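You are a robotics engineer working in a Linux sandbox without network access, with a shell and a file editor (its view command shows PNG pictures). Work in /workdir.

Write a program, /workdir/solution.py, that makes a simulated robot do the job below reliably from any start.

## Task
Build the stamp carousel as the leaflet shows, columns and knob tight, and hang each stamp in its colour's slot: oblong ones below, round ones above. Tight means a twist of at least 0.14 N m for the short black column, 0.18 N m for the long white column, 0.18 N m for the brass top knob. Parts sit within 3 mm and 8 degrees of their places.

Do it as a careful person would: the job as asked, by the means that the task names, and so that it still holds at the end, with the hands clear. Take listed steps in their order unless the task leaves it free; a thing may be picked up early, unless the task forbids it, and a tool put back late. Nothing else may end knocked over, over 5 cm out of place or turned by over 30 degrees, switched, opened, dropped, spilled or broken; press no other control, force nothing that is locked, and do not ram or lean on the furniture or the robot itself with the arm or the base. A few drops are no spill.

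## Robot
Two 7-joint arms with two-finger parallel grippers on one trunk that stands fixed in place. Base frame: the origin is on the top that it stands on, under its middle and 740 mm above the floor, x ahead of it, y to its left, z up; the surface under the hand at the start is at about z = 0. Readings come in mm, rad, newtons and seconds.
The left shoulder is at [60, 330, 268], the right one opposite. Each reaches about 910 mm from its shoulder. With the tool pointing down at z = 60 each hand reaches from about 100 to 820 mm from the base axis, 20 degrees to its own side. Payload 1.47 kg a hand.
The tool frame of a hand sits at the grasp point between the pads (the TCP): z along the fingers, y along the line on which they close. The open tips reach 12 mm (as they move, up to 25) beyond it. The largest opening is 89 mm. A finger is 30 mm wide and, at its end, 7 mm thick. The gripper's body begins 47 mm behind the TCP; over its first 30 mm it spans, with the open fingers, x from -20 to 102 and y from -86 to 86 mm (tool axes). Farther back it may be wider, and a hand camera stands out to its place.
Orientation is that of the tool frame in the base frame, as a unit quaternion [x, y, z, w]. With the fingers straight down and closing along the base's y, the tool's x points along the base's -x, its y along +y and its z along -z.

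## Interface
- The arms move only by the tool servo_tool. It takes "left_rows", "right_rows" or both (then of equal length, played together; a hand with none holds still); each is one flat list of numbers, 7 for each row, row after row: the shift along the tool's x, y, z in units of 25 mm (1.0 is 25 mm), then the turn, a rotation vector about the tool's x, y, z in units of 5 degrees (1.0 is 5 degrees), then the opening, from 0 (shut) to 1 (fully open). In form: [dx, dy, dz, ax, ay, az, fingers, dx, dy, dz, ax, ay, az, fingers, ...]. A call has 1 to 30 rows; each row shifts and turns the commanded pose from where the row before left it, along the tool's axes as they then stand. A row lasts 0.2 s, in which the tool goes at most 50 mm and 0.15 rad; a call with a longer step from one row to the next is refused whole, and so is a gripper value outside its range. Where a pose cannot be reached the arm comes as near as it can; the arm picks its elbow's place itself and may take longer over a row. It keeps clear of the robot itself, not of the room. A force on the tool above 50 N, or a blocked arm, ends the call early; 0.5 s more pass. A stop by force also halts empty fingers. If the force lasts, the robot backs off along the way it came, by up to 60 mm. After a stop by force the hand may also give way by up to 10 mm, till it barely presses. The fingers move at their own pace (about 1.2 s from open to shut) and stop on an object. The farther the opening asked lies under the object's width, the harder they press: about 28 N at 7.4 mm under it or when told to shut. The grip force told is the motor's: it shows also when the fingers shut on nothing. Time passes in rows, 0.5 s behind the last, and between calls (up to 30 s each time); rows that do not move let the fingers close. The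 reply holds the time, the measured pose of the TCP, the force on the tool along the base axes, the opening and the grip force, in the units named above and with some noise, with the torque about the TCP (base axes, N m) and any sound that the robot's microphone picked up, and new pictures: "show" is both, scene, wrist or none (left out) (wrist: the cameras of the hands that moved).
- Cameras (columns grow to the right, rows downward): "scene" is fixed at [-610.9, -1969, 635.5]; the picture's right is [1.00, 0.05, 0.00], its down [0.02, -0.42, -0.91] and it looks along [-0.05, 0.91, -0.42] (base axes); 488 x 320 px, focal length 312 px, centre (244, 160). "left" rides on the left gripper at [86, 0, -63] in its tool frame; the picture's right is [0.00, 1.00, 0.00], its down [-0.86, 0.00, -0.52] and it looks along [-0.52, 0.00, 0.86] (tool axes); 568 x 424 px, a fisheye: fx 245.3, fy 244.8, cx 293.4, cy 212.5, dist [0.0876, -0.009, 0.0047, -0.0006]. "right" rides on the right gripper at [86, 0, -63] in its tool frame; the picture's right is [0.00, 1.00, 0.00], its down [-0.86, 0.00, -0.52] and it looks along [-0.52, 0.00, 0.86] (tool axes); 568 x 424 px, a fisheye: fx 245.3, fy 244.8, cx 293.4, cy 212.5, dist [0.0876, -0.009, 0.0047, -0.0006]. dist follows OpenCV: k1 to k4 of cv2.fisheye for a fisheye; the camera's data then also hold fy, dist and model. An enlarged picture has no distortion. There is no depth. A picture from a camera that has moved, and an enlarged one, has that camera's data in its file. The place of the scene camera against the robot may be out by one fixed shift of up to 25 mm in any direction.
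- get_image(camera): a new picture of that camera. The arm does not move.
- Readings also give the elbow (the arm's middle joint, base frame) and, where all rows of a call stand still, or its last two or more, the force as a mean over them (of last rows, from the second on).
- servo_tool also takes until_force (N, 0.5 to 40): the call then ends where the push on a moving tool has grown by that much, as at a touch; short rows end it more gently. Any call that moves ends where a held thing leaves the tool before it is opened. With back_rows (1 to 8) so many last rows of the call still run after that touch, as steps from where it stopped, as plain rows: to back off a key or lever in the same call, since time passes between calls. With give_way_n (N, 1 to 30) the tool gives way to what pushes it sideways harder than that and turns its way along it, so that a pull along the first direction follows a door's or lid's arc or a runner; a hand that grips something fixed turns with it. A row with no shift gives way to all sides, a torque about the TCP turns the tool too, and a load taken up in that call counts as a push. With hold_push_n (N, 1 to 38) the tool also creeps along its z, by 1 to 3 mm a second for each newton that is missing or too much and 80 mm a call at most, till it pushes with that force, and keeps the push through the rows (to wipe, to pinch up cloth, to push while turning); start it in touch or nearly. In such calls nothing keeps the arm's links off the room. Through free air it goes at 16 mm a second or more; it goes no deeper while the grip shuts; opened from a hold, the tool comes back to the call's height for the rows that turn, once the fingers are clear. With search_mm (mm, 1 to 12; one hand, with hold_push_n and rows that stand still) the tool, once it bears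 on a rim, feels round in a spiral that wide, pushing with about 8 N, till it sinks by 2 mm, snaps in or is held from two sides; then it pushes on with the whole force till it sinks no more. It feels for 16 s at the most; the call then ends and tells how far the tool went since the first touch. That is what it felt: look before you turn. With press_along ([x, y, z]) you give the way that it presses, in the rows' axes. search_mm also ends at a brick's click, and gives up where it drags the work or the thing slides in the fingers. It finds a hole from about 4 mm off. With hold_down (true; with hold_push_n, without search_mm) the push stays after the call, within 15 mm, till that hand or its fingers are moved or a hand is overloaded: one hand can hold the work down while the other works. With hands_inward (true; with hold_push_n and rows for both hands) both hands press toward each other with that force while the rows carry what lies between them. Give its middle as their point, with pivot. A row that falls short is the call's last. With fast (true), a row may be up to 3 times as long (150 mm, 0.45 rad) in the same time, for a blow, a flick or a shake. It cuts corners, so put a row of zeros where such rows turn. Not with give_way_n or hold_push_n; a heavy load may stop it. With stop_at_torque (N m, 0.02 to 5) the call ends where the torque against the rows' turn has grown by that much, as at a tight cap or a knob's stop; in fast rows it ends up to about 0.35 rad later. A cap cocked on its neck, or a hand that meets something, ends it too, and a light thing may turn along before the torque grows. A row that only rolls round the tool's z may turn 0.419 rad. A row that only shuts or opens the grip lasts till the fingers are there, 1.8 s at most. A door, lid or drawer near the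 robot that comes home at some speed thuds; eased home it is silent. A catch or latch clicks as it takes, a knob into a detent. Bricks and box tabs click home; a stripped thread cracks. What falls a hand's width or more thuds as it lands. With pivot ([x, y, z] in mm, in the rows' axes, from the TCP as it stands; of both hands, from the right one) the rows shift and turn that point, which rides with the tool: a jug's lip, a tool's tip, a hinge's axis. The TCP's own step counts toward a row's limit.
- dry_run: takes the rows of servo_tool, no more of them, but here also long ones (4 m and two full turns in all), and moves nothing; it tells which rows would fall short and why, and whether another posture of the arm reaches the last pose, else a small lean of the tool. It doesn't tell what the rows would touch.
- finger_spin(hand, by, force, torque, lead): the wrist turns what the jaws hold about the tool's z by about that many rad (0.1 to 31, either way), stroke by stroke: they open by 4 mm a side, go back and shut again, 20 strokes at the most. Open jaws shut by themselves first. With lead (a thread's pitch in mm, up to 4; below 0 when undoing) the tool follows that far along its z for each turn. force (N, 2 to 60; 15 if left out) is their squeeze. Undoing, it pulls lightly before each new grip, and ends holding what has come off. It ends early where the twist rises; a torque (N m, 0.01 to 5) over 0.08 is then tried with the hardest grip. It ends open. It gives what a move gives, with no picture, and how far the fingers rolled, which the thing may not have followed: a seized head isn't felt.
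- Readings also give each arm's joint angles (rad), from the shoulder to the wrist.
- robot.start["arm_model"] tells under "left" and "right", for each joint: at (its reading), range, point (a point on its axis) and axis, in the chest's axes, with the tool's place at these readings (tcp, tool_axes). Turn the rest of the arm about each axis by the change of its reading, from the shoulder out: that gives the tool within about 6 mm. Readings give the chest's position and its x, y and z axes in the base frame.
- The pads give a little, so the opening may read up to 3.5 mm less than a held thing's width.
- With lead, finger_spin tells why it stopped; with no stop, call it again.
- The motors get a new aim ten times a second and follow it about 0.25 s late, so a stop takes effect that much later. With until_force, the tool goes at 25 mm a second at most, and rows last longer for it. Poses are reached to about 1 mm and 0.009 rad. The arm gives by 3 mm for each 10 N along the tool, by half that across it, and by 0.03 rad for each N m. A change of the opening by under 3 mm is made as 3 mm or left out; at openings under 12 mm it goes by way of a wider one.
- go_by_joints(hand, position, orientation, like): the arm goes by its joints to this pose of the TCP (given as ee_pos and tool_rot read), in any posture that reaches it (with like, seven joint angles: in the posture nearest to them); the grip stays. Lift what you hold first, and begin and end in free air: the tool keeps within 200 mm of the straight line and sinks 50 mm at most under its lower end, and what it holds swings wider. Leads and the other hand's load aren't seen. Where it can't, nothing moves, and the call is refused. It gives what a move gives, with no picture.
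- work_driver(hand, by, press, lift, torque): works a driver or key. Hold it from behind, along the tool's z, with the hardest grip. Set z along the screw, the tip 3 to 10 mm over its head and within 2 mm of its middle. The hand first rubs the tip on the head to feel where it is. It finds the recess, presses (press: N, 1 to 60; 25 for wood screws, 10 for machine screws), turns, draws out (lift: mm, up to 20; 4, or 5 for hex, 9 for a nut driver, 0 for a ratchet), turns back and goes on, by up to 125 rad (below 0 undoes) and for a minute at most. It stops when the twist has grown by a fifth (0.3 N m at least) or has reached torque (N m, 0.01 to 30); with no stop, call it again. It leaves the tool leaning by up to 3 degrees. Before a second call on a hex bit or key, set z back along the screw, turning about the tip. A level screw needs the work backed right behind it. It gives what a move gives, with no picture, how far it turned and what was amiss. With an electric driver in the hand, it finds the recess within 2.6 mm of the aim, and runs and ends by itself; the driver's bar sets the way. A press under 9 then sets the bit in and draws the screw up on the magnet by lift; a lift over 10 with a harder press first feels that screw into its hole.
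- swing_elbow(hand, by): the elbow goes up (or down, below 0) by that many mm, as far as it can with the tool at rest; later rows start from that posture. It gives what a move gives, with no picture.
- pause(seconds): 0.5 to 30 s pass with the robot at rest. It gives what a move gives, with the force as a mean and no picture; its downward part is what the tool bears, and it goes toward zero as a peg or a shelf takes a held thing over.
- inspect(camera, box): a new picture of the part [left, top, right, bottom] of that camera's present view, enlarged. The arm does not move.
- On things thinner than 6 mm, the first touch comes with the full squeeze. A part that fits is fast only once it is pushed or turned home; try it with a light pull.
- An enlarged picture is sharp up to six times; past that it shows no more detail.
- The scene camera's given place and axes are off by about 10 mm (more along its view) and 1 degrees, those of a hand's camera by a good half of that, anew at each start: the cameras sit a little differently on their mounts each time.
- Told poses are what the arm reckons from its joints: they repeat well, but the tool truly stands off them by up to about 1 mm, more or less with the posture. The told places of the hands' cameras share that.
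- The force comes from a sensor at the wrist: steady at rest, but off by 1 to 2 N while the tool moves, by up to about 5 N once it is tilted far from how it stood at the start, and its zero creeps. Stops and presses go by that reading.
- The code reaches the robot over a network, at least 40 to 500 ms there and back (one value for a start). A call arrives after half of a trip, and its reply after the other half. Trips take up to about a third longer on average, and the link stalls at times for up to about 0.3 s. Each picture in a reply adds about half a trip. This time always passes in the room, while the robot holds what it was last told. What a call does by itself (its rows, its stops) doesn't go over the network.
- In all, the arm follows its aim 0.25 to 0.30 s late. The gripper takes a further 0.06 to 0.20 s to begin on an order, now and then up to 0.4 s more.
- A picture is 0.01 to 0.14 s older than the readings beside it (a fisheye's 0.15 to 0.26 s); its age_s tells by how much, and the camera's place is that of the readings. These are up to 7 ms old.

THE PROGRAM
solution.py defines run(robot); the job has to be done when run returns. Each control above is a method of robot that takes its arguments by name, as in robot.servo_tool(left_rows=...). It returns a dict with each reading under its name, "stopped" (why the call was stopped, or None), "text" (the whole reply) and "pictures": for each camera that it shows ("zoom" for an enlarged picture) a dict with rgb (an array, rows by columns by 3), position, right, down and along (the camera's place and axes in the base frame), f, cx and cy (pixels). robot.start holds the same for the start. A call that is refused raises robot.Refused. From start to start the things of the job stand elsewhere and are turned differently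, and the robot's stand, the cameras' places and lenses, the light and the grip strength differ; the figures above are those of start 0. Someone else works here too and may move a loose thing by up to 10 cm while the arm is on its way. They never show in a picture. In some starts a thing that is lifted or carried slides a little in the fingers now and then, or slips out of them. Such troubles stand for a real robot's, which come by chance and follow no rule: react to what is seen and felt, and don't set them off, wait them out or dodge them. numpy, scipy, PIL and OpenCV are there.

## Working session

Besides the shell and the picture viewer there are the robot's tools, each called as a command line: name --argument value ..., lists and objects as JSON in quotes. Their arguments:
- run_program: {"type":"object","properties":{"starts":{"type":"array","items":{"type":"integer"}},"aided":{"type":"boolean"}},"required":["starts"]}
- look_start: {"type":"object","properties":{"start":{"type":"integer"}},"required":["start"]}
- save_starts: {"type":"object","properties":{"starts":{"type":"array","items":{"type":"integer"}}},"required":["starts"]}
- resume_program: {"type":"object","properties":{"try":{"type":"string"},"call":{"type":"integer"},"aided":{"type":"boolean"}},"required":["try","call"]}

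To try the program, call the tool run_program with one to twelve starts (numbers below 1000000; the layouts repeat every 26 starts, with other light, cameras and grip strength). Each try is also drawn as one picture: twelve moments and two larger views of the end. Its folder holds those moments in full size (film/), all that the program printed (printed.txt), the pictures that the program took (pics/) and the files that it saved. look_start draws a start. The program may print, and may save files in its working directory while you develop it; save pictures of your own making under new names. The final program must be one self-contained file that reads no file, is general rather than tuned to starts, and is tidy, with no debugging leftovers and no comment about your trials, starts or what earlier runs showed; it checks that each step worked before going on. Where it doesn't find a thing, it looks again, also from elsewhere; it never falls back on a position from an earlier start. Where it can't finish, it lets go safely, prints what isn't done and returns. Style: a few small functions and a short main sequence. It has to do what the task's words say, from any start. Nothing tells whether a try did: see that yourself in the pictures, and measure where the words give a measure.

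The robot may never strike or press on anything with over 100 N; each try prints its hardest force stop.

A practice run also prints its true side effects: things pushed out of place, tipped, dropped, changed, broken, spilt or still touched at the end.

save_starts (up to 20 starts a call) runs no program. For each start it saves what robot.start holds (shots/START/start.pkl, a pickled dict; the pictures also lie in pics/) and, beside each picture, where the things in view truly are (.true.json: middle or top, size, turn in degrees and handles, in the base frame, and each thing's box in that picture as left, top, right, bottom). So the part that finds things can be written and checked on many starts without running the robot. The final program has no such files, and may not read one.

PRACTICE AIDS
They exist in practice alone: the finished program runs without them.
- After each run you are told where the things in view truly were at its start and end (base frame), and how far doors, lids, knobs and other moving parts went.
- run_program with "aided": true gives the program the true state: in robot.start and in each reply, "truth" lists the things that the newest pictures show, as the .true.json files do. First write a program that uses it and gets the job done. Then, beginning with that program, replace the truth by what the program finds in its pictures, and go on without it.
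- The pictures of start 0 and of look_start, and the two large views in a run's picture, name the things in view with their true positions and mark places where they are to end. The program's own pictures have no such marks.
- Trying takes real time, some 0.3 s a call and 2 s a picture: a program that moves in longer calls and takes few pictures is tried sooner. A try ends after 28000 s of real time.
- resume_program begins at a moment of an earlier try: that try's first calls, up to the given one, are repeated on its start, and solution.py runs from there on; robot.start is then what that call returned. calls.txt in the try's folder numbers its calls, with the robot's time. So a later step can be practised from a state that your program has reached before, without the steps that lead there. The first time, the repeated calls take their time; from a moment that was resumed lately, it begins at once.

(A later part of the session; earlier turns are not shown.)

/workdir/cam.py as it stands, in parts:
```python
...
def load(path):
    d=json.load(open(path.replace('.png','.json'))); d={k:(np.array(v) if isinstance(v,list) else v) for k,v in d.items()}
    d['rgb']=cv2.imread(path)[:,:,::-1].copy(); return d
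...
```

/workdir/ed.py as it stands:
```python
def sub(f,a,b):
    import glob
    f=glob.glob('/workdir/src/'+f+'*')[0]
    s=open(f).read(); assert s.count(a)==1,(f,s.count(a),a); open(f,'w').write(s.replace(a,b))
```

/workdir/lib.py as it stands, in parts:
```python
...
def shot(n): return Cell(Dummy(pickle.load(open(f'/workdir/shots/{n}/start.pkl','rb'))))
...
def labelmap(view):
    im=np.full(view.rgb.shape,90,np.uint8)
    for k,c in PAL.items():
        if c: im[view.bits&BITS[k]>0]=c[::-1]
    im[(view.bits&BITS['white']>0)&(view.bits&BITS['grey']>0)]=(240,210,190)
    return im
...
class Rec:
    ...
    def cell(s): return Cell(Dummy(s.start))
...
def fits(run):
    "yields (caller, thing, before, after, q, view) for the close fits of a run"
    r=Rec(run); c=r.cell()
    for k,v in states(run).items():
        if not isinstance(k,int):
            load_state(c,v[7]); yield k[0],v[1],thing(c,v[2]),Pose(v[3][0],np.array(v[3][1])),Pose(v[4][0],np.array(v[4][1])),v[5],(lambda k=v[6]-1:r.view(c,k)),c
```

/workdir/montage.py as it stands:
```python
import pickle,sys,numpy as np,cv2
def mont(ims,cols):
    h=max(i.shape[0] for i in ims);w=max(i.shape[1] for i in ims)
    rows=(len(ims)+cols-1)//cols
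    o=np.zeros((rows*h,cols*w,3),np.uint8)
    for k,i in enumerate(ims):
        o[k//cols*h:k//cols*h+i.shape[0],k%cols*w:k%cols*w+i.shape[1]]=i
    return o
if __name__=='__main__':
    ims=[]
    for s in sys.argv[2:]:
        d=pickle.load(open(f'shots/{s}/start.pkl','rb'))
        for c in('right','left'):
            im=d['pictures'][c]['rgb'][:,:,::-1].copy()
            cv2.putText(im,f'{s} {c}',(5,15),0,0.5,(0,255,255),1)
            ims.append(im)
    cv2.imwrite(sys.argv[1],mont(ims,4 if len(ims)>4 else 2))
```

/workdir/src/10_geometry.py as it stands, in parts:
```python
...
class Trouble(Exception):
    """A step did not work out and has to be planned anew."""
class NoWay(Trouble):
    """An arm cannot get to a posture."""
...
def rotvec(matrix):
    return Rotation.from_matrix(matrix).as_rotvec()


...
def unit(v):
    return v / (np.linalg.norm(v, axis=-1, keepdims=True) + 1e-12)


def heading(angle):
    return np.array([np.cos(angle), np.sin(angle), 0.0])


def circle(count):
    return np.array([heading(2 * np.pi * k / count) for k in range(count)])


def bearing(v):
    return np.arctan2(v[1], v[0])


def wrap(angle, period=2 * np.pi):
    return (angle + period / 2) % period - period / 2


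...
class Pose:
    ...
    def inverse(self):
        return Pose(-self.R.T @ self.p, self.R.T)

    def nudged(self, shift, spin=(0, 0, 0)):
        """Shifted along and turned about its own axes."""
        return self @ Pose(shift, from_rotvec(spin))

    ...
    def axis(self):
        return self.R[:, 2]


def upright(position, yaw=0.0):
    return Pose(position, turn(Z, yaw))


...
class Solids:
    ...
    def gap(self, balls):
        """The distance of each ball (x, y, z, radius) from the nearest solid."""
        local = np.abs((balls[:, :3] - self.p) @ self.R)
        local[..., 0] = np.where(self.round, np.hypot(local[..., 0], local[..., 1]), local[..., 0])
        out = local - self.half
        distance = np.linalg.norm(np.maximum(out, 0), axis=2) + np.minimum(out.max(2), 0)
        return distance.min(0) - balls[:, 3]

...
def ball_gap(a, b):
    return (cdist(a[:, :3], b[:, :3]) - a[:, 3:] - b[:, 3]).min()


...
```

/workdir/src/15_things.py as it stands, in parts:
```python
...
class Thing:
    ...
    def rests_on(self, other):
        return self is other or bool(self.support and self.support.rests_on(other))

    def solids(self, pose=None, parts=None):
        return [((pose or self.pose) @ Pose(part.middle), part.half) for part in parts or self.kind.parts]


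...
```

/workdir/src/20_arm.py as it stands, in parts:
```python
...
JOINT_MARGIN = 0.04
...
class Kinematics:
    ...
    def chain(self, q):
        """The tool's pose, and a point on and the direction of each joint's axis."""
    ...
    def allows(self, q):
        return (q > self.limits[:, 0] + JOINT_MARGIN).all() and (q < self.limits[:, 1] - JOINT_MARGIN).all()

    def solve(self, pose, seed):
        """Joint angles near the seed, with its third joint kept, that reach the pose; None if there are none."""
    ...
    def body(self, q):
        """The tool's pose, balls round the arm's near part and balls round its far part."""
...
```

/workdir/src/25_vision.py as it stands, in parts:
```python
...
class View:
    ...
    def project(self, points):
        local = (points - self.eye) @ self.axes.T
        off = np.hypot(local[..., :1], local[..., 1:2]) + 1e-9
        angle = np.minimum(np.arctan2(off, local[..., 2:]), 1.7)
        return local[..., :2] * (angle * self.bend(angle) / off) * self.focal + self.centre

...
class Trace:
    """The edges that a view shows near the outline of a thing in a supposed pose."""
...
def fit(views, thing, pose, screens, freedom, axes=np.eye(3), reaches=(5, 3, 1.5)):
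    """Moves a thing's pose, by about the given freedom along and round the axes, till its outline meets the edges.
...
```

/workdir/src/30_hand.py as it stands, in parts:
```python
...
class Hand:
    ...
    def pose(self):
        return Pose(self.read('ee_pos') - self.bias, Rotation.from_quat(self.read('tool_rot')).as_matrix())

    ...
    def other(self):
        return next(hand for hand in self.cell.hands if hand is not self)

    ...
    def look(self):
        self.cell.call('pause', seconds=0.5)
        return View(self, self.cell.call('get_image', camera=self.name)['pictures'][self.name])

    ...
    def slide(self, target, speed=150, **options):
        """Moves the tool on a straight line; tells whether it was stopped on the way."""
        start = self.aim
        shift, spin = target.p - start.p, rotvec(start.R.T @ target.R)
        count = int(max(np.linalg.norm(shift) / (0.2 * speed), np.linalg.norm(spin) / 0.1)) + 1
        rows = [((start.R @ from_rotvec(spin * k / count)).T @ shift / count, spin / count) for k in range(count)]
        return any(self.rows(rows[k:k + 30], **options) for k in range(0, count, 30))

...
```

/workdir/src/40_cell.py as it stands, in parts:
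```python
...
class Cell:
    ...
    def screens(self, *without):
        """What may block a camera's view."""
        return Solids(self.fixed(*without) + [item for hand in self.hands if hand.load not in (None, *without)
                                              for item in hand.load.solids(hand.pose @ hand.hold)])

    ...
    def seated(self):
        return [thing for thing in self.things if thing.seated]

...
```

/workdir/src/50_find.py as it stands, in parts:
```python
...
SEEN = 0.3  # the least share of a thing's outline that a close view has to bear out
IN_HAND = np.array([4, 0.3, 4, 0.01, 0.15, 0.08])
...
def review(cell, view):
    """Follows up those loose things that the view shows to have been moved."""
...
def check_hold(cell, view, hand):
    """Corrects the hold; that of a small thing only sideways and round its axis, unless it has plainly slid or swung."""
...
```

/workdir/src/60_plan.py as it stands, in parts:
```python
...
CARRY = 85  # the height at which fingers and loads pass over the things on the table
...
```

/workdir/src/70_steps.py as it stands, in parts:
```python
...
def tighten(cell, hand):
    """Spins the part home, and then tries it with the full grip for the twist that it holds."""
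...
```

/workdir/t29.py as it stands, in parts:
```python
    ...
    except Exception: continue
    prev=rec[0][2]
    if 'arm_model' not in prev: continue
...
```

```bash
cd /workdir; sed -i "s/    prev=rec\[0\]\[2\]/    if not isinstance(rec[0],tuple): continue\n    prev=rec[0][2]/" t29.py; python3 t29.py
```

```text
1319 [0.0, 0.04, 0.14, 0.35]
1.08 032_start34 241 servo_ l [0.17,-0.58,-0.17,3.16,-0.43,0.07,0.31] None [1.05,-0.34,-1.25,2.88,-2.15,0.17,1.75] 1
0.94 032_start34 150 servo_ l [0.08,-0.66,-0.01,3.07,0.53,0.5,-0.57] [0.09,-0.66,-0.01,3.08,0.52,0.49,-0.56] [0.65,-0.87,-0.95,3.06,-0.74,0.56,0.24] 154
0.54 025_start7 115 servo_ r [0.02,-0.58,-0.02,2.86,-0.02,0.86,-1.55] None [0.52,-1.68,-0.57,3.16,-0.57,1.66,-1.04] 1
0.53 032_start34 242 servo_ l [1.05,-0.34,-1.25,2.88,-2.15,0.17,1.75] [0.88,-1.05,-1.25,3.1,-1.71,0.72,1.03] [0.42,-0.53,-0.72,3.09,-1.52,0.13,1.07] 184
0.46 023_start7 95 finger l [0.95,0.03,-0.06,2.45,0.01,0.66,-0.01] [0.95,0.04,-0.06,2.45,0.0,0.66,-2.63] [0.49,0.04,0.4,2.45,-0.03,0.66,-2.61] 6
0.46 023_start7 156 finger r [0.9,-0.08,0.03,2.26,0.0,0.96,-0.0] [0.9,-0.09,0.03,2.29,0.0,0.93,2.61] [0.43,-0.1,0.49,2.29,0.06,0.93,2.57] 13
0.45 027_start33 51 finger r [0.87,-0.08,0.05,2.27,0.01,0.95,-0.0] [0.88,-0.09,0.05,2.29,-0.01,0.93,2.62] [0.42,-0.1,0.5,2.29,0.04,0.93,2.58] 12
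0.41 022_start6 221 finger r [0.87,-0.08,0.05,2.26,0.01,0.96,-0.01] [0.87,-0.07,0.05,2.27,0.01,0.94,2.63] [0.45,-0.08,0.47,2.27,0.04,0.94,2.6] 10
0.41 025_start7 118 servo_ r [0.0,-0.57,0.0,2.86,-0.0,0.86,0.0] None [-0.33,-1.47,0.41,3.16,0.41,1.45,-0.34] 1
0.40 026_start33 95 finger l [0.86,0.03,0.02,2.45,0.02,0.66,-0.03] [0.87,0.05,0.02,2.44,0.0,0.66,-2.64] [0.46,0.05,0.42,2.44,-0.03,0.66,-2.62] 6
0.37 032_start34 283 servo_ l [0.19,-0.68,0.05,3.11,-0.74,0.47,1.42] [0.05,-0.34,0.05,3.03,-1.38,0.28,1.98] [-0.3,-0.38,0.42,3.06,-1.22,0.16,1.88] 41
0.36 025_start7 116 servo_ r [0.52,-1.68,-0.57,3.16,-0.57,1.66,-1.04] [0.54,-0.65,-0.57,2.84,-0.42,0.92,-1.24] [0.92,-0.89,-0.93,2.8,-0.77,1.12,-0.96] 107
0.35 032_start34 248 servo_ l [0.09,-0.67,-0.03,3.09,0.77,0.55,-1.52] [0.22,-0.53,-0.03,2.91,0.14,0.67,-0.87] [-0.09,-0.55,0.33,2.9,0.41,0.72,-1.07] 51
0.31 032_start34 145 servo_ l [0.1,-0.68,-0.02,3.08,0.49,0.47,-0.48] [0.3,-0.21,-0.02,2.98,1.44,0.16,-1.27] [-0.0,-0.22,0.29,2.97,1.48,0.22,-1.3] 19
0.27 032_start34 284 servo_ l [-0.3,-0.38,0.42,3.06,-1.22,0.16,1.88] None [0.18,-0.68,0.15,3.16,-0.73,0.43,1.51] 0
0.27 029_start32 128 finger r [0.68,0.1,0.24,2.37,-0.02,0.68,2.61] [0.68,0.1,0.24,2.38,-0.02,0.67,-0.94] [0.41,0.11,0.51,2.38,-0.07,0.67,-0.9] 9
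0.27 029_start32 278 finger r [0.72,-0.05,0.19,2.24,0.04,0.99,1.16] [0.73,-0.04,0.19,2.24,0.02,0.99,2.58] [0.46,-0.05,0.45,2.24,0.04,0.99,2.57] 4
0.24 031_start32 14 finger l [0.8,-0.19,0.09,2.23,0.01,1.11,-2.71] [0.8,-0.2,0.09,2.25,0.02,1.09,-0.59] [0.54,-0.21,0.34,2.25,0.08,1.09,-0.64] 15
0.24 025_start7 144 servo_ r [1.3,-0.45,0.31,2.74,0.17,0.84,3.03] [0.9,-0.57,0.31,2.82,0.22,0.88,2.6] [1.14,-0.55,0.06,2.83,0.05,0.86,2.73] 39
0.24 025_start7 143 servo_ r [1.13,-0.55,0.07,2.82,0.05,0.86,2.74] None [1.3,-0.45,0.31,2.74,0.17,0.84,3.03] 1
0.23 032_start34 277 servo_ l [0.1,-0.17,0.06,3.11,0.01,-0.21,0.06] None [0.17,-0.51,-0.17,3.16,-0.4,0.07,0.3] 0
0.23 030_start32 13 finger l [0.81,-0.21,0.08,2.25,0.01,1.09,-2.7] [0.81,-0.21,0.08,2.26,0.0,1.08,-0.87] [0.57,-0.22,0.31,2.26,0.06,1.08,-0.91] 15
0.21 022_start6 102 finger r [0.7,0.1,0.22,2.36,-0.03,0.71,2.64] [0.7,0.11,0.22,2.34,-0.03,0.72,0.02] [0.5,0.12,0.42,2.35,-0.06,0.72,0.05] 7
0.21 032_start34 103 finger r [0.89,0.08,0.03,2.38,0.0,0.68,1.19] [0.89,0.09,0.03,2.39,-0.0,0.66,2.6] [0.68,0.09,0.24,2.39,-0.03,0.66,2.62] 6
0.20 025_start7 113 servo_ r [-0.35,-1.23,0.43,3.1,0.42,1.27,2.8] [-0.4,-0.62,0.43,2.85,0.32,0.89,2.88] [-0.6,-0.69,0.63,2.84,0.49,0.95,2.76] 42
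0.20 029_start32 348 finger l [0.71,-0.2,0.17,2.24,0.04,1.1,-2.63] [0.71,-0.2,0.17,2.25,0.05,1.09,-0.36] [0.5,-0.21,0.37,2.25,0.09,1.1,-0.4] 12
0.19 025_start7 141 servo_ r [1.35,-0.47,0.18,2.77,0.11,0.84,-1.7] [1.02,-0.55,0.18,2.82,0.13,0.87,-2.05] [1.21,-0.55,-0.01,2.83,-0.0,0.86,-1.94] 30
0.19 025_start7 119 servo_ r [-0.33,-1.47,0.41,3.16,0.41,1.45,-0.34] [-0.39,-0.62,0.41,2.85,0.31,0.89,-0.24] [-0.56,-0.67,0.6,2.84,0.45,0.93,-0.35] 37
0.18 025_start7 140 servo_ r [1.21,-0.55,-0.0,2.83,-0.0,0.86,-1.93] [1.53,-0.47,-0.0,2.77,-0.0,0.84,-1.62] [1.35,-0.47,0.18,2.77,0.11,0.84,-1.7] 24
0.17 032_start34 104 finger r [0.68,0.09,0.24,2.39,-0.03,0.66,2.62] [0.68,0.09,0.24,2.39,-0.02,0.67,0.34] [0.51,0.1,0.41,2.39,-0.05,0.67,0.36] 6
0.17 025_start7 122 servo_ r [-0.5,-1.26,0.35,2.85,0.33,1.53,2.74] [-0.41,-0.75,0.35,2.66,0.25,1.22,2.91] [-0.62,-0.82,0.52,2.65,0.39,1.27,2.77] 49
0.17 019_start5 7 servo_ l [-0.71,-0.65,0.23,2.22,0.14,1.57,2.62] [-0.71,-0.65,0.23,2.22,0.14,1.57,1.62] [-0.45,-0.63,0.07,2.22,0.04,1.55,1.74] 43
```

```bash
cd /workdir; python3 - <<'E'
from ed import sub
sub('20','''JOINT_MARGIN = 0.04
''','''JOINT_MARGIN = np.array([0.04, 0.04, 0.04, 0.14, 0.04, 0.04, 0.04])  # near its stop the elbow swings out by itself
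''')
sub('20','''        """Joint angles near the seed, with its third joint kept, that reach the pose; None if there are none."""''',
'''        """Joint angles near the seed, with its third joint kept and without regard to stops, that reach the pose."""''')
sub('20','''                q = wrap(q - self.limits.mean(1)) + self.limits.mean(1)
                return q if self.allows(q) else None
''','''                return wrap(q - self.limits.mean(1)) + self.limits.mean(1)
''')
sub('20','''        return (q > self.limits[:, 0] + JOINT_MARGIN).all() and (q < self.limits[:, 1] - JOINT_MARGIN).all()
''','''        return q is not None and (np.abs(q - self.limits.mean(1)) < np.ptp(self.limits, axis=1) / 2 - JOINT_MARGIN).all()
''')
sub('20','''            if q is not None:
                yield q
''','''            if self.allows(q):
                yield q
''')
sub('30','''                if q is None or np.abs(q - before).max() > 2 or''','''                if not self.arm.allows(q) or np.abs(q - before).max() > 2 or''')
sub('30','''            return (q is not None and self.arm.allows(q) and self.arm.chain(q)[0].p[2] > 120
                    and self.gap(q, solids, end, rival) > 18)
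''','''            return self.arm.allows(q) and self.arm.chain(q)[0].p[2] > 120 and self.gap(q, solids, end, rival) > 18
''')
sub('30','''        return min(solids.gap(every).min(), ball_gap(every, rival), ball_gap(np.vstack([far[-5:], end]), near) - 16)
''','''        room = solids.gap(every) - 15 * (every[:, 3] > 50)
        return min(room.min(), ball_gap(every, rival), ball_gap(np.vstack([far[-5:], end]), near) - 16)
''')
sub('30','''        start = self.aim
        shift, spin''','''        start, q = self.aim, self.arm.solve(target, self.q)
        if q is None or q[3] > self.arm.limits[3, 1] - JOINT_MARGIN[3] / 2:
            raise NoWay(f'the {self.name} arm is at the end of its reach')
        shift, spin''')
sub('30','''        fingers = [(tool.nudged([0, side * (half + out), tip - back]), size) for side in (1, -1)
                   for out, back, size in [(4, 5, (16, 4, 6)), (7.5, 30, (16, 7.5, 21)), (14, 62, (18, 28, 14))]]
        balls = np.vstack([self.arm.body(self.q)[1], self.other.balls()])
        return fingers + [''','''        gripper = [(tool.nudged([0, side * (half + out), tip - back]), size) for side in (1, -1)
                   for out, back, size in [(4, 5, (16, 4, 6)), (7.5, 30, (16, 7.5, 21)), (14, 62, (18, 28, 14))]]
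        gripper.append((tool.nudged([0, 0, -66]), (24, 50, 20)))
        balls = np.vstack([self.arm.body(self.q)[1], self.other.balls()])
        return gripper + [''')
sub('25','''        """Whether pixels lie within the lens's circle and above the gripper's body."""''','''        """Whether pixels lie within the picture and the lens's circle."""''')
sub('25','(v < 0.87 * height)','(v < height - 4)')
sub('40','''        change, shift = pose @ part.pose.inverse(), pose.p - part.pose.p
        for thing in self.seated():
            thing.pose = change @ thing.pose if thing.rests_on(part) else thing.pose + shift
''','''        change, shift = pose @ part.pose.inverse(), pose.p - part.pose.p
        for thing in self.seated():
            thing.pose = change @ thing.pose if part.keyed and thing.rests_on(part) else thing.pose + shift
''')
sub('40',"""Takes a part's new pose: the whole carousel shifts with it, and what rests on it turns with it.""","""Takes a part's new pose: the whole carousel shifts with it, and what rests on a disc turns with it.""")
sub('50','''    for hand in cell.hands:
        hand.slide(hand.aim + max(0, height - hand.aim.p[2]) * Z)
''','''    for hand in cell.hands:
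        with suppress(NoWay):
            hand.slide(hand.aim + max(0, height - hand.aim.p[2]) * Z)
''')
sub('70','''    view, rest = hand.look(), tool @ hand.hold
    check_hold(cell, view, hand)
    review(cell, view)
    tool = rest @ hand.hold.inverse()
    hand.slide(tool + CARRY * Z)
    if hand.slide(tool + 8 * Z, until_force=3):
        raise Trouble(f'something is in the way of the {thing.name}')
    hand.slide(tool - 4 * Z, speed=10, until_force=3)
''','''    view, rest = hand.look(), tool @ hand.hold
    check_hold(cell, view, hand)
    review(cell, view)
    if (tool @ hand.hold).axis @ rest.axis < 0.97:
        raise Trouble(f'the {thing.name} has swung round in the fingers')
    if hand.slide(tool + 22 * Z, until_force=3):
        raise Trouble(f'something is in the way of the {thing.name}')
    hand.slide(tool - 6 * Z, speed=10, until_force=3)
''')
sub('70','''        if hand.slide(hand.aim + 3 * Z, speed=5, until_force=3):
            return tighten(cell, hand)
''','''        height = hand.pose.p[2]
        if hand.slide(hand.aim + 8 * Z, speed=5, until_force=3) and hand.pose.p[2] < height + 3:
            return tighten(cell, hand)
''')
E
cat > t30.py <<'E'
from lib import *
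import sys
for run in sys.argv[1:]:
  for n,caller,t,a,b,q,view,c in fits(run):
    if caller!='check_hold': continue
    v=view(); h=v.hand; s=c.screens(t); R=h.pose.R; o=[]
    for fr,re in((IN_HAND/3,(2,1.5)),(IN_HAND,(8,5,3,1.5))):
        p,qq=fit([v],t,a,s,fr,R,re); m=t.kind.main.middle
        o.append(f'q{qq:.2f} d{(p@m-a@m)@R} w{np.degrees(rotvec(p.R@a.R.T)@R)}')
    print(run[:3],n,t.name[:14],'S' if abs(h.hold.axis[2])<.7 else ' ',f'{q:.2f} |',' | '.join(o))
E
python3 t30.py 032_start34 029_start32 026_start33 022_start6 | sed 's/  */ /g' | cut -c1-150
```

```text
032 82 short black co S 0.69 | q0.60 d[-0.4 -0.1 1.5] w[ 0. -0.4 1.5] | q0.70 d[-2. -0.7 3. ] w[ 0. -2.9 0.4]
032 93 short black co 0.65 | q0.65 d[-0. -0.1 0.8] w[-0. -0.2 -0.4] | q0.65 d[-0.1 -0.2 1. ] w[0.1 0. 2.3]
032 124 large disc 0.72 | q0.69 d[-1.4 -0.4 -1.1] w[ 0.2 -0.2 0.2] | q0.72 d[-1.6 -0.8 -1.2] w[0. 0.2 0.1]
032 143 long white col S 0.38 | q0.41 d[-0.4 0. -1.5] w[-0. -1.7 0.1] | q0.41 d[ 3.3 -0. -11.9] w[-0.1 -5.4 2.3]
032 149 long white col S 0.42 | q0.50 d[-0.1 -0. 0.3] w[-0. -1.1 1.1] | q0.42 d[ 1.8 0.1 -4.5] w[ 0. -18.9 -3.2]
032 155 long white col S 0.30 | q0.32 d[-0.2 0. 0.3] w[-0. -1. 0.9] | q0.30 d[-7.4 0. -9.9] w[ -0. -10.1 1.2]
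032 161 long white col 0.42 | q0.30 d[0.2 0. 0.2] w[-0. -0. 1.4] | q0.55 d[-1.4 -0. 10.1] w[-0.2 -1.8 12.5]
032 167 long white col 0.57 | q0.42 d[ 0.2 -0. 0.4] w[-0. -0.3 2.3] | q0.51 d[ 4.9 -0. 0.4] w[-0.1 -5.6 4.5]
032 173 long white col 0.41 | q0.35 d[ 1. -0. -0.1] w[ 0. -0.1 -0.9] | q0.40 d[ 5.2 0.1 -3.9] w[ 0.1 3.1 -6.7]
032 224 long white col S 0.52 | q0.45 d[-0.9 -0.2 1.8] w[ 0. -1.6 0.2] | q0.60 d[-0.9 -0.8 0.3] w[ 0. -4.6 0.7]
032 233 long white col S 0.40 | q0.44 d[-0.2 -0. -0.7] w[-0. 0.2 2.5] | q0.40 d[ 3.9 0.1 -6.4] w[ 0. -6.1 -0.1]
032 239 long white col S 0.39 | q0.38 d[-0. 0. -0.5] w[ 0. -0.1 0.5] | q0.39 d[-0.7 0.4 0.1] w[ -0. -11.1 2.5]
032 247 long white col S 0.68 | q0.45 d[0.2 0. 0.4] w[-0. 1.2 0.1] | q0.65 d[-3.4 0.4 7.2] w[-0. 22.2 -0.1]
032 265 long white col S 0.51 | q0.40 d[-0.3 -0.1 0.3] w[ 0. -3. 0.8] | q0.59 d[-1.4 -0.7 0.5] w[ 0. -4.5 0.4]
032 274 long white col S 0.40 | q0.30 d[ 0.1 -0. 0.7] w[-0. -1.2 1.2] | q0.39 d[-0.6 0.2 -2.9] w[-0. -6.2 3.4]
032 281 long white col S 0.35 | q0.38 d[-0.6 -0.1 -1.2] w[ 0. 0.1 -1.4] | q0.35 d[ 2.1 -0.2 -3.9] w[ 0. -4.4 -3.1]
032 287 long white col S 0.36 | q0.38 d[ 0.2 -0. -0.1] w[-0. 0.4 0.6] | q0.36 d[-0.3 -0.2 -0.8] w[0. 1.9 0.5]
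029 77 short black co S 0.77 | q0.55 d[-0. -0.1 0.3] w[-0. -0.2 -1.4] | q0.77 d[-1.5 -0.8 1.9] w[ 0. -1.4 0.7]
029 88 short black co 0.67 | q0.67 d[-0.1 0.1 -0.2] w[-0.1 0.7 0.4] | q0.67 d[ 0.1 0.1 -0.3] w[-0.2 0.6 -0.7]
029 152 long white col S 0.58 | q0.58 d[ 0.6 -0.1 -0.5] w[-0. 0.5 -0.1] | q0.58 d[ 0.7 -0.1 -0.9] w[-0. 1.3 -0.1]
029 170 red oblong sta 0.81 | q0.84 d[ 0.4 -0.1 0.5] w[ 0.1 -0.1 -0.1] | q0.81 d[ 0.4 -0.1 0.5] w[ 0.2 -0.2 -0. ]
029 189 large disc 0.71 | q0.70 d[ 0. 0.3 -0.5] w[-0.2 0.3 -0. ] | q0.70 d[ 0.1 0.6 -0.5] w[-0. 0.4 0.1]
029 210 long white col S 0.57 | q0.51 d[-0.1 -0.1 0.5] w[-0. -0.2 -0.4] | q0.57 d[-0.2 -0.6 0.7] w[ 0. -0.4 0.1]
029 228 long white col S 0.39 | q0.36 d[ 0.4 -0. 0.5] w[-0. -1. -0.7] | q0.39 d[-0.6 -0.2 1.9] w[ 0. -5.9 -2.9]
029 239 long white col 0.46 | q0.44 d[0.1 0. 0.3] w[-0.1 0.4 0.2] | q0.46 d[ 0.2 0.1 -2. ] w[-0.3 2.5 -0.7]
029 302 small disc 0.62 | q0.58 d[ 2.4 0. -0.6] w[-0. 0.4 0.3] | q0.62 d[ 2.6 0.1 -0.7] w[0.1 0.2 0.4]
029 325 brass knob 0.68 | q0.64 d[0.1 0.1 0.3] w[-0. 1.5 0.2] | q0.68 d[0.3 0.5 0.2] w[-0.2 0.9 -0.2]
029 372 red round stam 0.85 | q0.82 d[-1.6 -0.1 1.2] w[ 0.1 -1.2 -0.1] | q0.85 d[-2.3 -0.4 1.8] w[-0.2 -0.8 -1.8]
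026 76 short black co S 0.75 | q0.72 d[-1.1 0. 1.5] w[ 0. 0.9 -0.4] | q0.75 d[-1.6 0.1 2.3] w[ 0. 1.2 -0.3]
026 87 short black co 0.55 | q0.54 d[ 0.9 0.2 -0.5] w[0.1 0.7 0. ] | q0.57 d[ 0.7 0.6 -0.5] w[0. 0.7 3.3]
026 119 large disc 0.73 | q0.61 d[-0.8 -0.2 -0.9] w[ 0.3 -0.9 0.1] | q0.73 d[-1.5 -0.6 -1.1] w[ 0.1 0.2 -0.1]
026 142 large disc 0.26 | q0.21 d[ 0.2 -0. -0.5] w[ 0.1 -0.6 -0.2] | q0.37 d[ 0.9 -0.6 -1.1] w[ 0.4 17.2 -2.4]
022 82 short black co S 0.80 | q0.76 d[ 0.2 -0. 1.6] w[-0. 0.5 0.7] | q0.78 d[-0. 0. 1.8] w[-0. 0.3 0.8]
022 93 short black co 0.67 | q0.52 d[ 0.1 -0.1 1. ] w[-0.1 2.9 0.4] | q0.67 d[ 1.6 -0.5 0.9] w[-0.6 -0.4 -1.7]
022 122 long white col S 0.61 | q0.50 d[ 0.8 -0.2 -0.4] w[-0. 2. -0.6] | q0.60 d[-0.6 -0.8 0.4] w[-0. 1.4 0.1]
022 140 red oblong sta 0.80 | q0.78 d[ 0.3 -0.2 0.4] w[ 0.1 -0.5 0. ] | q0.82 d[ 0.3 -0.5 0.4] w[-0.3 -0.4 0. ]
022 159 large disc 0.78 | q0.73 d[ 0. -0.3 -0.8] w[ 0. 0.1 -0. ] | q0.71 d[ 0. -0.5 -0.8] w[-0.1 0.1 -0.1]
022 184 long white col S 0.59 | q0.59 d[-0.2 0.1 1.3] w[-0. -0.7 -0.3] | q0.59 d[-0.5 0.3 2. ] w[-0. -1.4 -0.6]
022 202 long white col S 0.52 | q0.42 d[-0.5 -0.1 0. ] w[ 0. -1. -0.7] | q0.50 d[ 2.7 -0.6 0.6] w[0. 3.5 3.6]
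022 213 long white col 0.49 | q0.43 d[ 1.5 -0.1 -0.2] w[ 0.1 -0.1 -0. ] | q0.47 d[ 3.1 -0.5 -1. ] w[ 0.5 -2.4 2.1]
022 243 red oblong sta 0.77 | q0.84 d[-0.4 0.2 0.2] w[-0.3 -1.5 -0. ] | q0.87 d[-0.3 0.3 0.1] w[-0.7 -1.6 -0.3]
022 266 orange oblong 0.73 | q0.77 d[-0.5 0. 0.7] w[-0.1 -0.5 -0.2] | q0.82 d[-0.4 0. 1. ] w[-0.4 -0.9 -0.3]
022 292 orange oblong 0.74 | q0.80 d[-0. 0. 0.4] w[0.1 1.5 0.1] | q0.77 d[-0.1 0.2 0.5] w[0.3 1.5 0.1]
```

```bash
cd /workdir; cat > t31.py <<'E'
# t31.py RUN:call ... : traces of check_hold with merit colours
from lib import *
import sys
ims=[]
for arg in sys.argv[1:]:
  run,k=arg.split(':')
  for n,caller,t,a,b,q,view,c in fits(run+'*'):
    if str(n)==k and caller=='check_hold':
        v=view(); S=5; H=75; tr=Trace(v,t,a,c.screens(t),3); im=cv2.resize(v.rgb[:,:,::-1],None,fx=S,fy=S,interpolation=cv2.INTER_CUBIC); lm=cv2.resize(labelmap(v),None,fx=S,fy=S,interpolation=0)
        for p,e,m in zip(v.project(a@tr.points),tr.pixels,tr.merit):
            P=lambda u:tuple(np.rint((u+.5)*S-.5).astype(int).tolist())
            cv2.circle(im,P(p),2,(255,0,255),-1); cv2.circle(im,P(e),2,(0,int(255*m),int(255*(1-m))),-1)
        u,w=np.rint(v.project(a@[0,0,t.kind.height/2])).astype(int); w=min(w,424-H)
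        ims.append(np.vstack([im[(w-H)*S:(w+H)*S,(u-40)*S:(u+40)*S],lm[(w-H)*S:(w+H)*S:2,(u-80)*S:(u+80)*S:2]]))
cv2.imwrite('v/a.png',np.hstack(ims))
E
python3 t31.py 029:239 022:213 029:88 032:143
```

```text
(no output)
```

View /workdir/v/a.png

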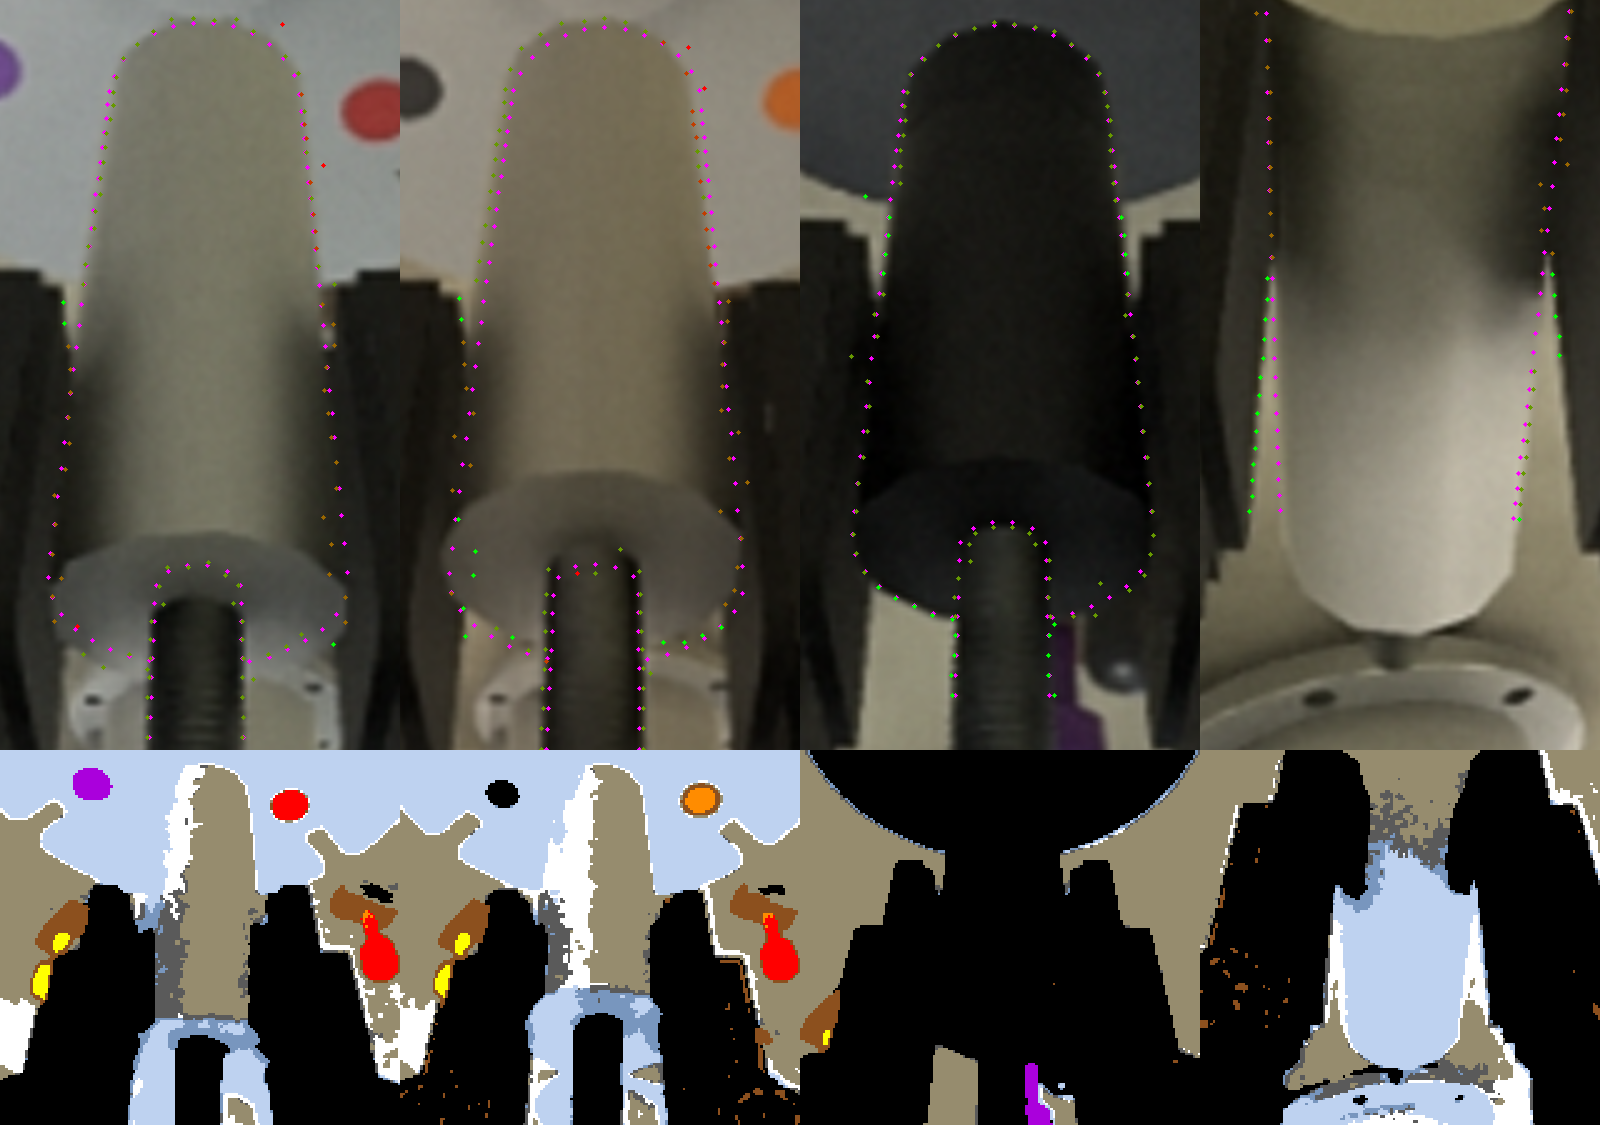

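```bash
cd /workdir; python3 - <<'E'
from ed import sub
sub('30','(14, 62, (18, 28, 14))','(23, 62, (18, 19, 14))')
sub('50','''    tool, before = hand.pose, hand.pose @ hand.hold
    pose, quality = fit([view], hand.load, before, cell.screens(hand.load), IN_HAND, tool.R, (8, 5, 3, 1.5))
    ends = np.outer([0, hand.load.kind.height], Z)
    across_view = np.cross(pose @ ends - before @ ends, unit(before @ ends - view.eye))
    if quality > SEEN:
        hold, waist = tool.inverse() @ pose, [0, 0, hand.load.kind.tips / 2]
        plain = hand.load.kind.is_plate or np.linalg.norm(across_view, axis=1).max() > 2.5
        turned = hand.hold @ upright([0, 0, 0], (before.inverse() @ pose).yaw)
        hand.hold = hold if plain else turned + Y * (hold @ waist - turned @ waist)
''','''    thing, tool, before, screens = hand.load, hand.pose, hand.pose @ hand.hold, cell.screens(hand.load)
    unmoved = fit([view], thing, before, screens, IN_HAND / 3, tool.R, (2, 1.5))[1]
    pose, quality = fit([view], thing, before, screens, IN_HAND, tool.R, (8, 5, 3, 1.5))
    hold, ends = tool.inverse() @ pose, np.outer([0, thing.kind.height], Z)
    moved = np.linalg.norm(np.cross(pose @ ends - before @ ends, unit(before @ ends - view.eye)), axis=1).max() > 2.5
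    if quality < SEEN or moved and quality < unmoved + 0.1:
        return
    turned, waist = hand.hold @ upright([0, 0, 0], (before.inverse() @ pose).yaw), [0, 0, thing.kind.tips / 2]
    hand.hold = hold if moved or thing.kind.is_plate else turned + Y * (hold @ waist - turned @ waist)
''')
E
python3 t30.py 032_start34 029_start32 | grep " S " | sed 's/  */ /g' | cut -c1-150; cat mk.sh; sh mk.sh
```

```text
032 82 short black co S 0.69 | q0.61 d[-0.4 -0.1 1.3] w[ 0. -0.5 1.5] | q0.72 d[-1.7 -0.8 2.7] w[ 0. -2.6 0.3]
032 143 long white col S 0.38 | q0.52 d[-0.2 0.1 -1.3] w[-0. 1.6 -0.6] | q0.53 d[ 4.3 -0.2 -5.8] w[-0. 7.8 -0.7]
032 149 long white col S 0.42 | q0.42 d[ 0.3 -0.1 -0.1] w[0. 0. 0.2] | q0.47 d[ 4.2 0.1 -2.3] w[-0. 14.4 -2.2]
032 155 long white col S 0.30 | q0.24 d[-0.1 0. 0.3] w[-0. -1.3 1. ] | q0.23 d[1. 0.1 0.8] w[-0. -4.4 2. ]
032 224 long white col S 0.52 | q0.49 d[-1.3 -0.2 1.8] w[ 0. -2.1 0.8] | q0.61 d[-0.1 -0.7 1.5] w[ 0. -2.3 0.8]
032 233 long white col S 0.40 | q0.33 d[ 0.3 0. -1.5] w[-0. -0.3 1.7] | q0.34 d[ 1.5 -0.2 -3.2] w[ 0. -1.7 2.7]
032 239 long white col S 0.39 | q0.28 d[ 0.2 0. -0.7] w[ 0. -0.3 0.2] | q0.29 d[-0.7 0.4 -0.1] w[ -0. -10.9 2.6]
032 247 long white col S 0.68 | q0.31 d[0.4 0. 0.3] w[-0. 0.9 0.1] | q0.67 d[-3.6 0.6 8.5] w[-0. 25.4 -0.9]
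032 265 long white col S 0.51 | q0.42 d[ 0.2 -0.1 0.3] w[ 0. -0.2 1.2] | q0.56 d[-0.7 -0.7 -0.9] w[ 0. -6.2 -0. ]
032 274 long white col S 0.40 | q0.22 d[ 0.2 -0. 1. ] w[-0. -1.1 1.1] | q0.31 d[ 0.4 0.2 -4.4] w[-0. -9.1 3.8]
032 281 long white col S 0.35 | q0.25 d[-0.5 -0.1 -1.3] w[ 0. 0.1 -1.4] | q0.25 d[ 1.8 -0.4 -4.3] w[ 0. -9. -0.8]
032 287 long white col S 0.36 | q0.24 d[ 0.3 -0. -0.3] w[-0. 0. 0.7] | q0.25 d[ 2. -0.1 0.3] w[ -0. -14. 2.4]
029 77 short black co S 0.77 | q0.59 d[-0.2 -0.2 0.5] w[ 0. -0. 1.2] | q0.79 d[-1.1 -0.9 1.4] w[-0. -1.3 1. ]
029 152 long white col S 0.58 | q0.58 d[ 0.6 -0.1 -0.5] w[-0. 0.5 -0.1] | q0.58 d[ 0.7 -0.1 -0.9] w[-0. 1.3 -0.1]
029 210 long white col S 0.57 | q0.51 d[-0.1 -0.1 0.5] w[-0. -0.2 -0.4] | q0.57 d[-0.2 -0.6 0.7] w[ 0. -0.4 0.1]
029 228 long white col S 0.39 | q0.35 d[0.6 0. 0.2] w[ 0. -1.1 -0.9] | q0.42 d[ 0.3 -0.1 1.1] w[ 0. -4.3 -2.3]
(python3 t12.py 0 1 2 3 4 6 7 8 9 10 11 12 13 14 > v/m1.txt &  python3 t12.py 5 15 16 17 18 19 20 21 22 23 24 25 > v/m2.txt; wait); cut -c1-${1:-170} v/m1.txt v/m2.txt
0 OK  101 490 33s Lgrob DOWN Lladi/l15/p6 Lbrkn/l36/p6 DOWN Rgrro/l15/p6 Ryero/l36/p6 DOWN
1 OK  96 507 41s Lshbl/p6 Lorob DOWN Rrero DOWN Rpuob/l27/p6 DOWN Lbrkn/l27/p6 DOWN Rgrro/l27/p6 Lblro/l15/p6 Rblro/l15/p6
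2 OK  96 493 26s Lblob DOWN Lblro DOWN Lladi/p6 Rwhro/l27/p6 Ryero/l27/p6 Rblro/l27/p6
3 OK  89 473 22s Rshbl/l19/p4 DOWN !the right arm is at the end of its r DOWN Ryero DOWN Lladi/l15/p6 Llowh/l11/p6
5 FAIL blue oblong stamp  104 559 259s Lpuob/l15/p6 DOWN Lrero DOWN Lladi/l15/p6 Llowh/l19/p6 DOWN Rreob/l36/p6 Lyeob/p6 !there is no free way for the right a Rgrob/l15/pTraceback (most recent call last):
  File "/workdir/t12.py", line 57, in <module>
    m,c=setup(n); LOG.clear(); t0=time.time()
        ~~~~~^^^
  File "/workdir/t12.py", line 39, in setup
    hand.slide(Pose(foot + 290 * heading(bearing(hand.pose.p - foot)) + 360 * Z, hand.pose.R))
    ~~~~~~~~~~^^^^^^^^^^^^^^^^^^^^^^^^^^^^^^^^^^^^^^^^^^^^^^^^^^^^^^^^^^^^^^^^^^^^^^^^^^^^^^^^
  File "<string>", line 804, in slide
lib.NoWay: the left arm is at the end of its reach
Traceback (most recent call last):
  File "/workdir/t12.py", line 57, in <module>
    m,c=setup(n); LOG.clear(); t0=time.time()
        ~~~~~^^^
  File "/workdir/t12.py", line 39, in setup
    hand.slide(Pose(foot + 290 * heading(bearing(hand.pose.p - foot)) + 360 * Z, hand.pose.R))
    ~~~~~~~~~~^^^^^^^^^^^^^^^^^^^^^^^^^^^^^^^^^^^^^^^^^^^^^^^^^^^^^^^^^^^^^^^^^^^^^^^^^^^^^^^^
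  File "<string>", line 804, in slide
lib.NoWay: the right arm is at the end of its reach
```

```bash
cd /workdir; python3 - <<'E'
from ed import sub
sub('50','''    unmoved = fit([view], thing, before, screens, IN_HAND / 3, tool.R, (2, 1.5))[1]
    pose, quality = fit([view], thing, before, screens, IN_HAND, tool.R, (8, 5, 3, 1.5))
    hold, ends = tool.inverse() @ pose, np.outer([0, thing.kind.height], Z)
    moved = np.linalg.norm(np.cross(pose @ ends - before @ ends, unit(before @ ends - view.eye)), axis=1).max() > 2.5
    if quality < SEEN or moved and quality < unmoved + 0.1:
        return
    turned, waist = hand.hold @ upright([0, 0, 0], (before.inverse() @ pose).yaw), [0, 0, thing.kind.tips / 2]
    hand.hold = hold if moved or thing.kind.is_plate else turned + Y * (hold @ waist - turned @ waist)
''','''    near = fit([view], thing, before, screens, IN_HAND / 2, tool.R, (2, 1.5, 1.5))
    far = fit([view], thing, before, screens, IN_HAND, tool.R, (8, 5, 3, 1.5))
    pose, quality = far if far[1] > near[1] + 0.07 else near
    if quality > SEEN:
        hold, waist, ends = tool.inverse() @ pose, thing.kind.tips / 2 * Z, np.outer([0, thing.kind.height], Z)
        across_view = np.cross(pose @ ends - before @ ends, unit(before @ ends - view.eye))
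        plain = thing.kind.is_plate or np.linalg.norm(across_view, axis=1).max() > 2.5
        turned = hand.hold @ upright([0, 0, 0], (before.inverse() @ pose).yaw)
        hand.hold = hold if plain else turned + Y * (hold @ waist - turned @ waist)
''')
E
cat t12.py | sed -n 1,80p; python3 - <<'E'
from lib import *
for n in range(26):
    c=shot(n)
    for hand in c.hands:
        foot = hand.arm.shoulder * [1, 1, 0]
        q=hand.arm.solve(Pose(foot + 290 * heading(bearing(hand.pose.p - foot)) + 360 * Z, hand.pose.R),hand.q)
        if q is None or q[3]>2.8: print(n,hand.name,hand.q.round(2).tolist(),hand.pose.p,None if q is None else q.round(2).tolist())
E
```

```text
# planner mock over layouts:  t12.py [layouts...]   env SEED, V
from mock import *
import sys,lib
BASES={0:(320,168),1:(317,112),2:(320,111),3:(317,110),4:(322,115),5:(167,160),6:(320,15),7:(320,18),8:(317,10),9:(322,110),10:(318,108),11:(275,160),12:(322,12),13:(320,-92),14:(320,10),15:(323,9),16:(322,8),17:(322,108),18:(318,164),19:(322,70),20:(320,113),21:(272,160),22:(278,56),23:(322,113),24:(320,-95),25:(320,116)}
G=lib.__dict__; Hand.look=lambda s:None; V=os.environ.get('V'); SEED=int(os.environ.get('SEED',0))
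for f in('review','check_target','check_hold','check_carousel'): G[f]=lambda *a:None
def fitted(cell,hand,tool):
    for s in way_in(hand.load)[1:]+[0]: hand.slide(tool+s)
    w=hand.width; hand.load.tight=True; hand.give_up_load(); hand.grip(w+10)
G['hang']=G['screw_on']=G['slip_on']=fitted
def foc(cell,views,t): t.seated=True; return True
G['find_on_carousel']=foc; G['missing']=lambda *a:False
def close_on(s,thing,pose,width,f=Hand.close_on):
    s.cell.robot.held[s.name]=width; f(s,thing,pose,width)
Hand.close_on=close_on
def servo(s,f=Mock.servo_tool,**k):
    r=f(s,**k)
    for h in('left','right'):
        if h+'_rows' in k and k[h+'_rows'][-1]==0: r[h+'_grip_width']=s.held[h]
    return r
Mock.servo_tool=servo
LOG=[]
def logged(name,text):
    f=G[name]
    def g(*a): LOG.append(text(*a)); V and print(LOG[-1]); return f(*a)
    G[name]=g
short=lambda t:''.join(w[:2] for w in t.name.split()[:2])
def desc(c,p):
    lean=np.degrees(np.arccos(min(1,-p.tool().axis[2]))); play=(p.opening-p.width)/2
    return f"{p.hand.name[0].upper()}{short(p.thing)}"+(f'/l{lean:.0f}' if lean>2 else '')+(f'/p{play:.0f}' if play<8 else '')
logged('take',desc); logged('set_down',lambda c,h:'DOWN'); logged('hand_over',lambda c,h,*a:'>')
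G['print']=lambda *a,**k:(LOG.append('!'+a[0][14:50]) if a and str(a[0]).startswith('Try') else __builtins__.print(*a,**k))
def found(n):
    f=sorted(glob.glob(f'/workdir/found/{n}.pkl')); return pickle.load(open(f[0],'rb')) if f else {}
def setup(n):
    rng=np.random.default_rng(100*SEED+n); m=Mock(n); m.held={}; c=Cell(m); T=truth(n); F=found(n)
    for hand in c.hands:
        foot = hand.arm.shoulder * [1, 1, 0]
        hand.slide(Pose(foot + 290 * heading(bearing(hand.pose.p - foot)) + 360 * Z, hand.pose.R))
    c.middle=np.array([*BASES[n%26],0.]); c.base.pose=Pose(c.middle)
    for h in c.hands: choose_rest(c,h)
    for t in c.things[1:]:
        if t.name in T and 'column' not in t.name and 'knob' not in t.name:
            t.pose=upright([*T[t.name]['centre'][:2],0],np.radians(T[t.name]['yaw']-(90 if 'oblong' in t.name else 0)))
        elif t.name in F: t.pose=Pose(*F[t.name])
    def scatter(t,draw):
        while True:
            t.pose=None; p=draw(); b=placed(p,t.kind.balls)
            if Solids(c.fixed()[1:]+[(c.base.pose,(100,50))]).gap(b).min()>22 and min(apart(p.p,h.arm.shoulder) for h in c.hands)>105 and p.p[0]>c.middle[0]-300: t.pose=p; return
    for t in c.lost(): scatter(t,lambda:upright(c.middle+[rng.uniform(-230,220),rng.uniform(-50,330) if 'stamp' not in t.name else rng.uniform(-400,0),0],rng.uniform(0,7))@t.kind.rests[0])
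    if SEED>=10:
        for k in rng.choice(np.arange(1,20),3,replace=False):
            t=c.things[k]; p0=t.pose.p*[1,1,0]; scatter(t,lambda:upright(p0+[*rng.uniform(-70,70,2),0],rng.uniform(0,7))@t.kind.rests[rng.integers(len(t.kind.rests))])
    return m,c
if __name__=='__main__':
  for n in map(int,sys.argv[1:] or range(26)):
    m,c=setup(n); LOG.clear(); t0=time.time()
    build(c); attempt(c,leave)
    o=[x for k,x in enumerate(LOG) if '/' in x or x[0]=='!' or x=='DOWN' or LOG[k+1:k+2]==['DOWN']]
    o=[x for k,x in enumerate(o) if x not in o[max(0,k-2):k] or x=='DOWN'][:14]
    print(n,'OK' if all(t.seated for t in c.things) else 'FAIL '+next(t.name for t in c.things if not t.seated),getattr(m,'short',''),m.moves,round(m.r['t']),'%.0fs'%(time.time()-t0),' '.join(o),flush=True)
4 left [1.34, -0.46, -1.09, 2.12, -0.42, 1.27, -2.71] [479.4 299.  262.4] None
4 right [1.45, -0.39, -0.88, 2.11, -0.31, 1.29, -2.45] [ 434.  -161.2  282.7] None
6 right [-1.02, -0.62, 0.83, 2.25, 0.45, 1.36, 2.75] [ 425.7 -321.9  276.3] None
8 right [1.24, -0.82, -0.71, 2.25, -0.5, 1.58, -2.43] [ 372.9 -274.8  321.1] None
14 right [-1.0, 0.7, 1.44, 1.7, -0.7, 1.39, -2.59] [ 594.4 -286.2  237.5] None
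15 right [1.4, -0.56, -0.82, 2.1, -0.4, 1.46, -2.42] [ 416.5 -201.6  321. ] None
16 right [1.42, -0.24, -1.15, 2.09, -0.24, 1.16, -2.76] [ 497.3 -248.4  244.4] None
17 left [1.49, -0.58, -1.12, 2.2, -0.54, 1.26, -2.53] [464.8 263.8 240.5] None
19 right [1.46, -0.27, -0.92, 2.17, -0.23, 1.15, -2.49] [ 440.4 -141.3  239.7] None
20 right [1.45, -0.37, -0.88, 2.09, -0.29, 1.3, -2.46] [ 434.7 -157.   288.4] None
21 left [1.23, -0.68, -0.91, 2.2, -0.52, 1.42, -2.61] [433.1 312.2 284.1] None
22 right [1.3, -0.43, -0.98, 2.18, -0.38, 1.23, -2.65] [ 463.7 -260.1  253.8] None
23 right [1.32, -0.69, -0.78, 2.2, -0.46, 1.48, -2.42] [ 397.9 -236.9  309.7] None
```

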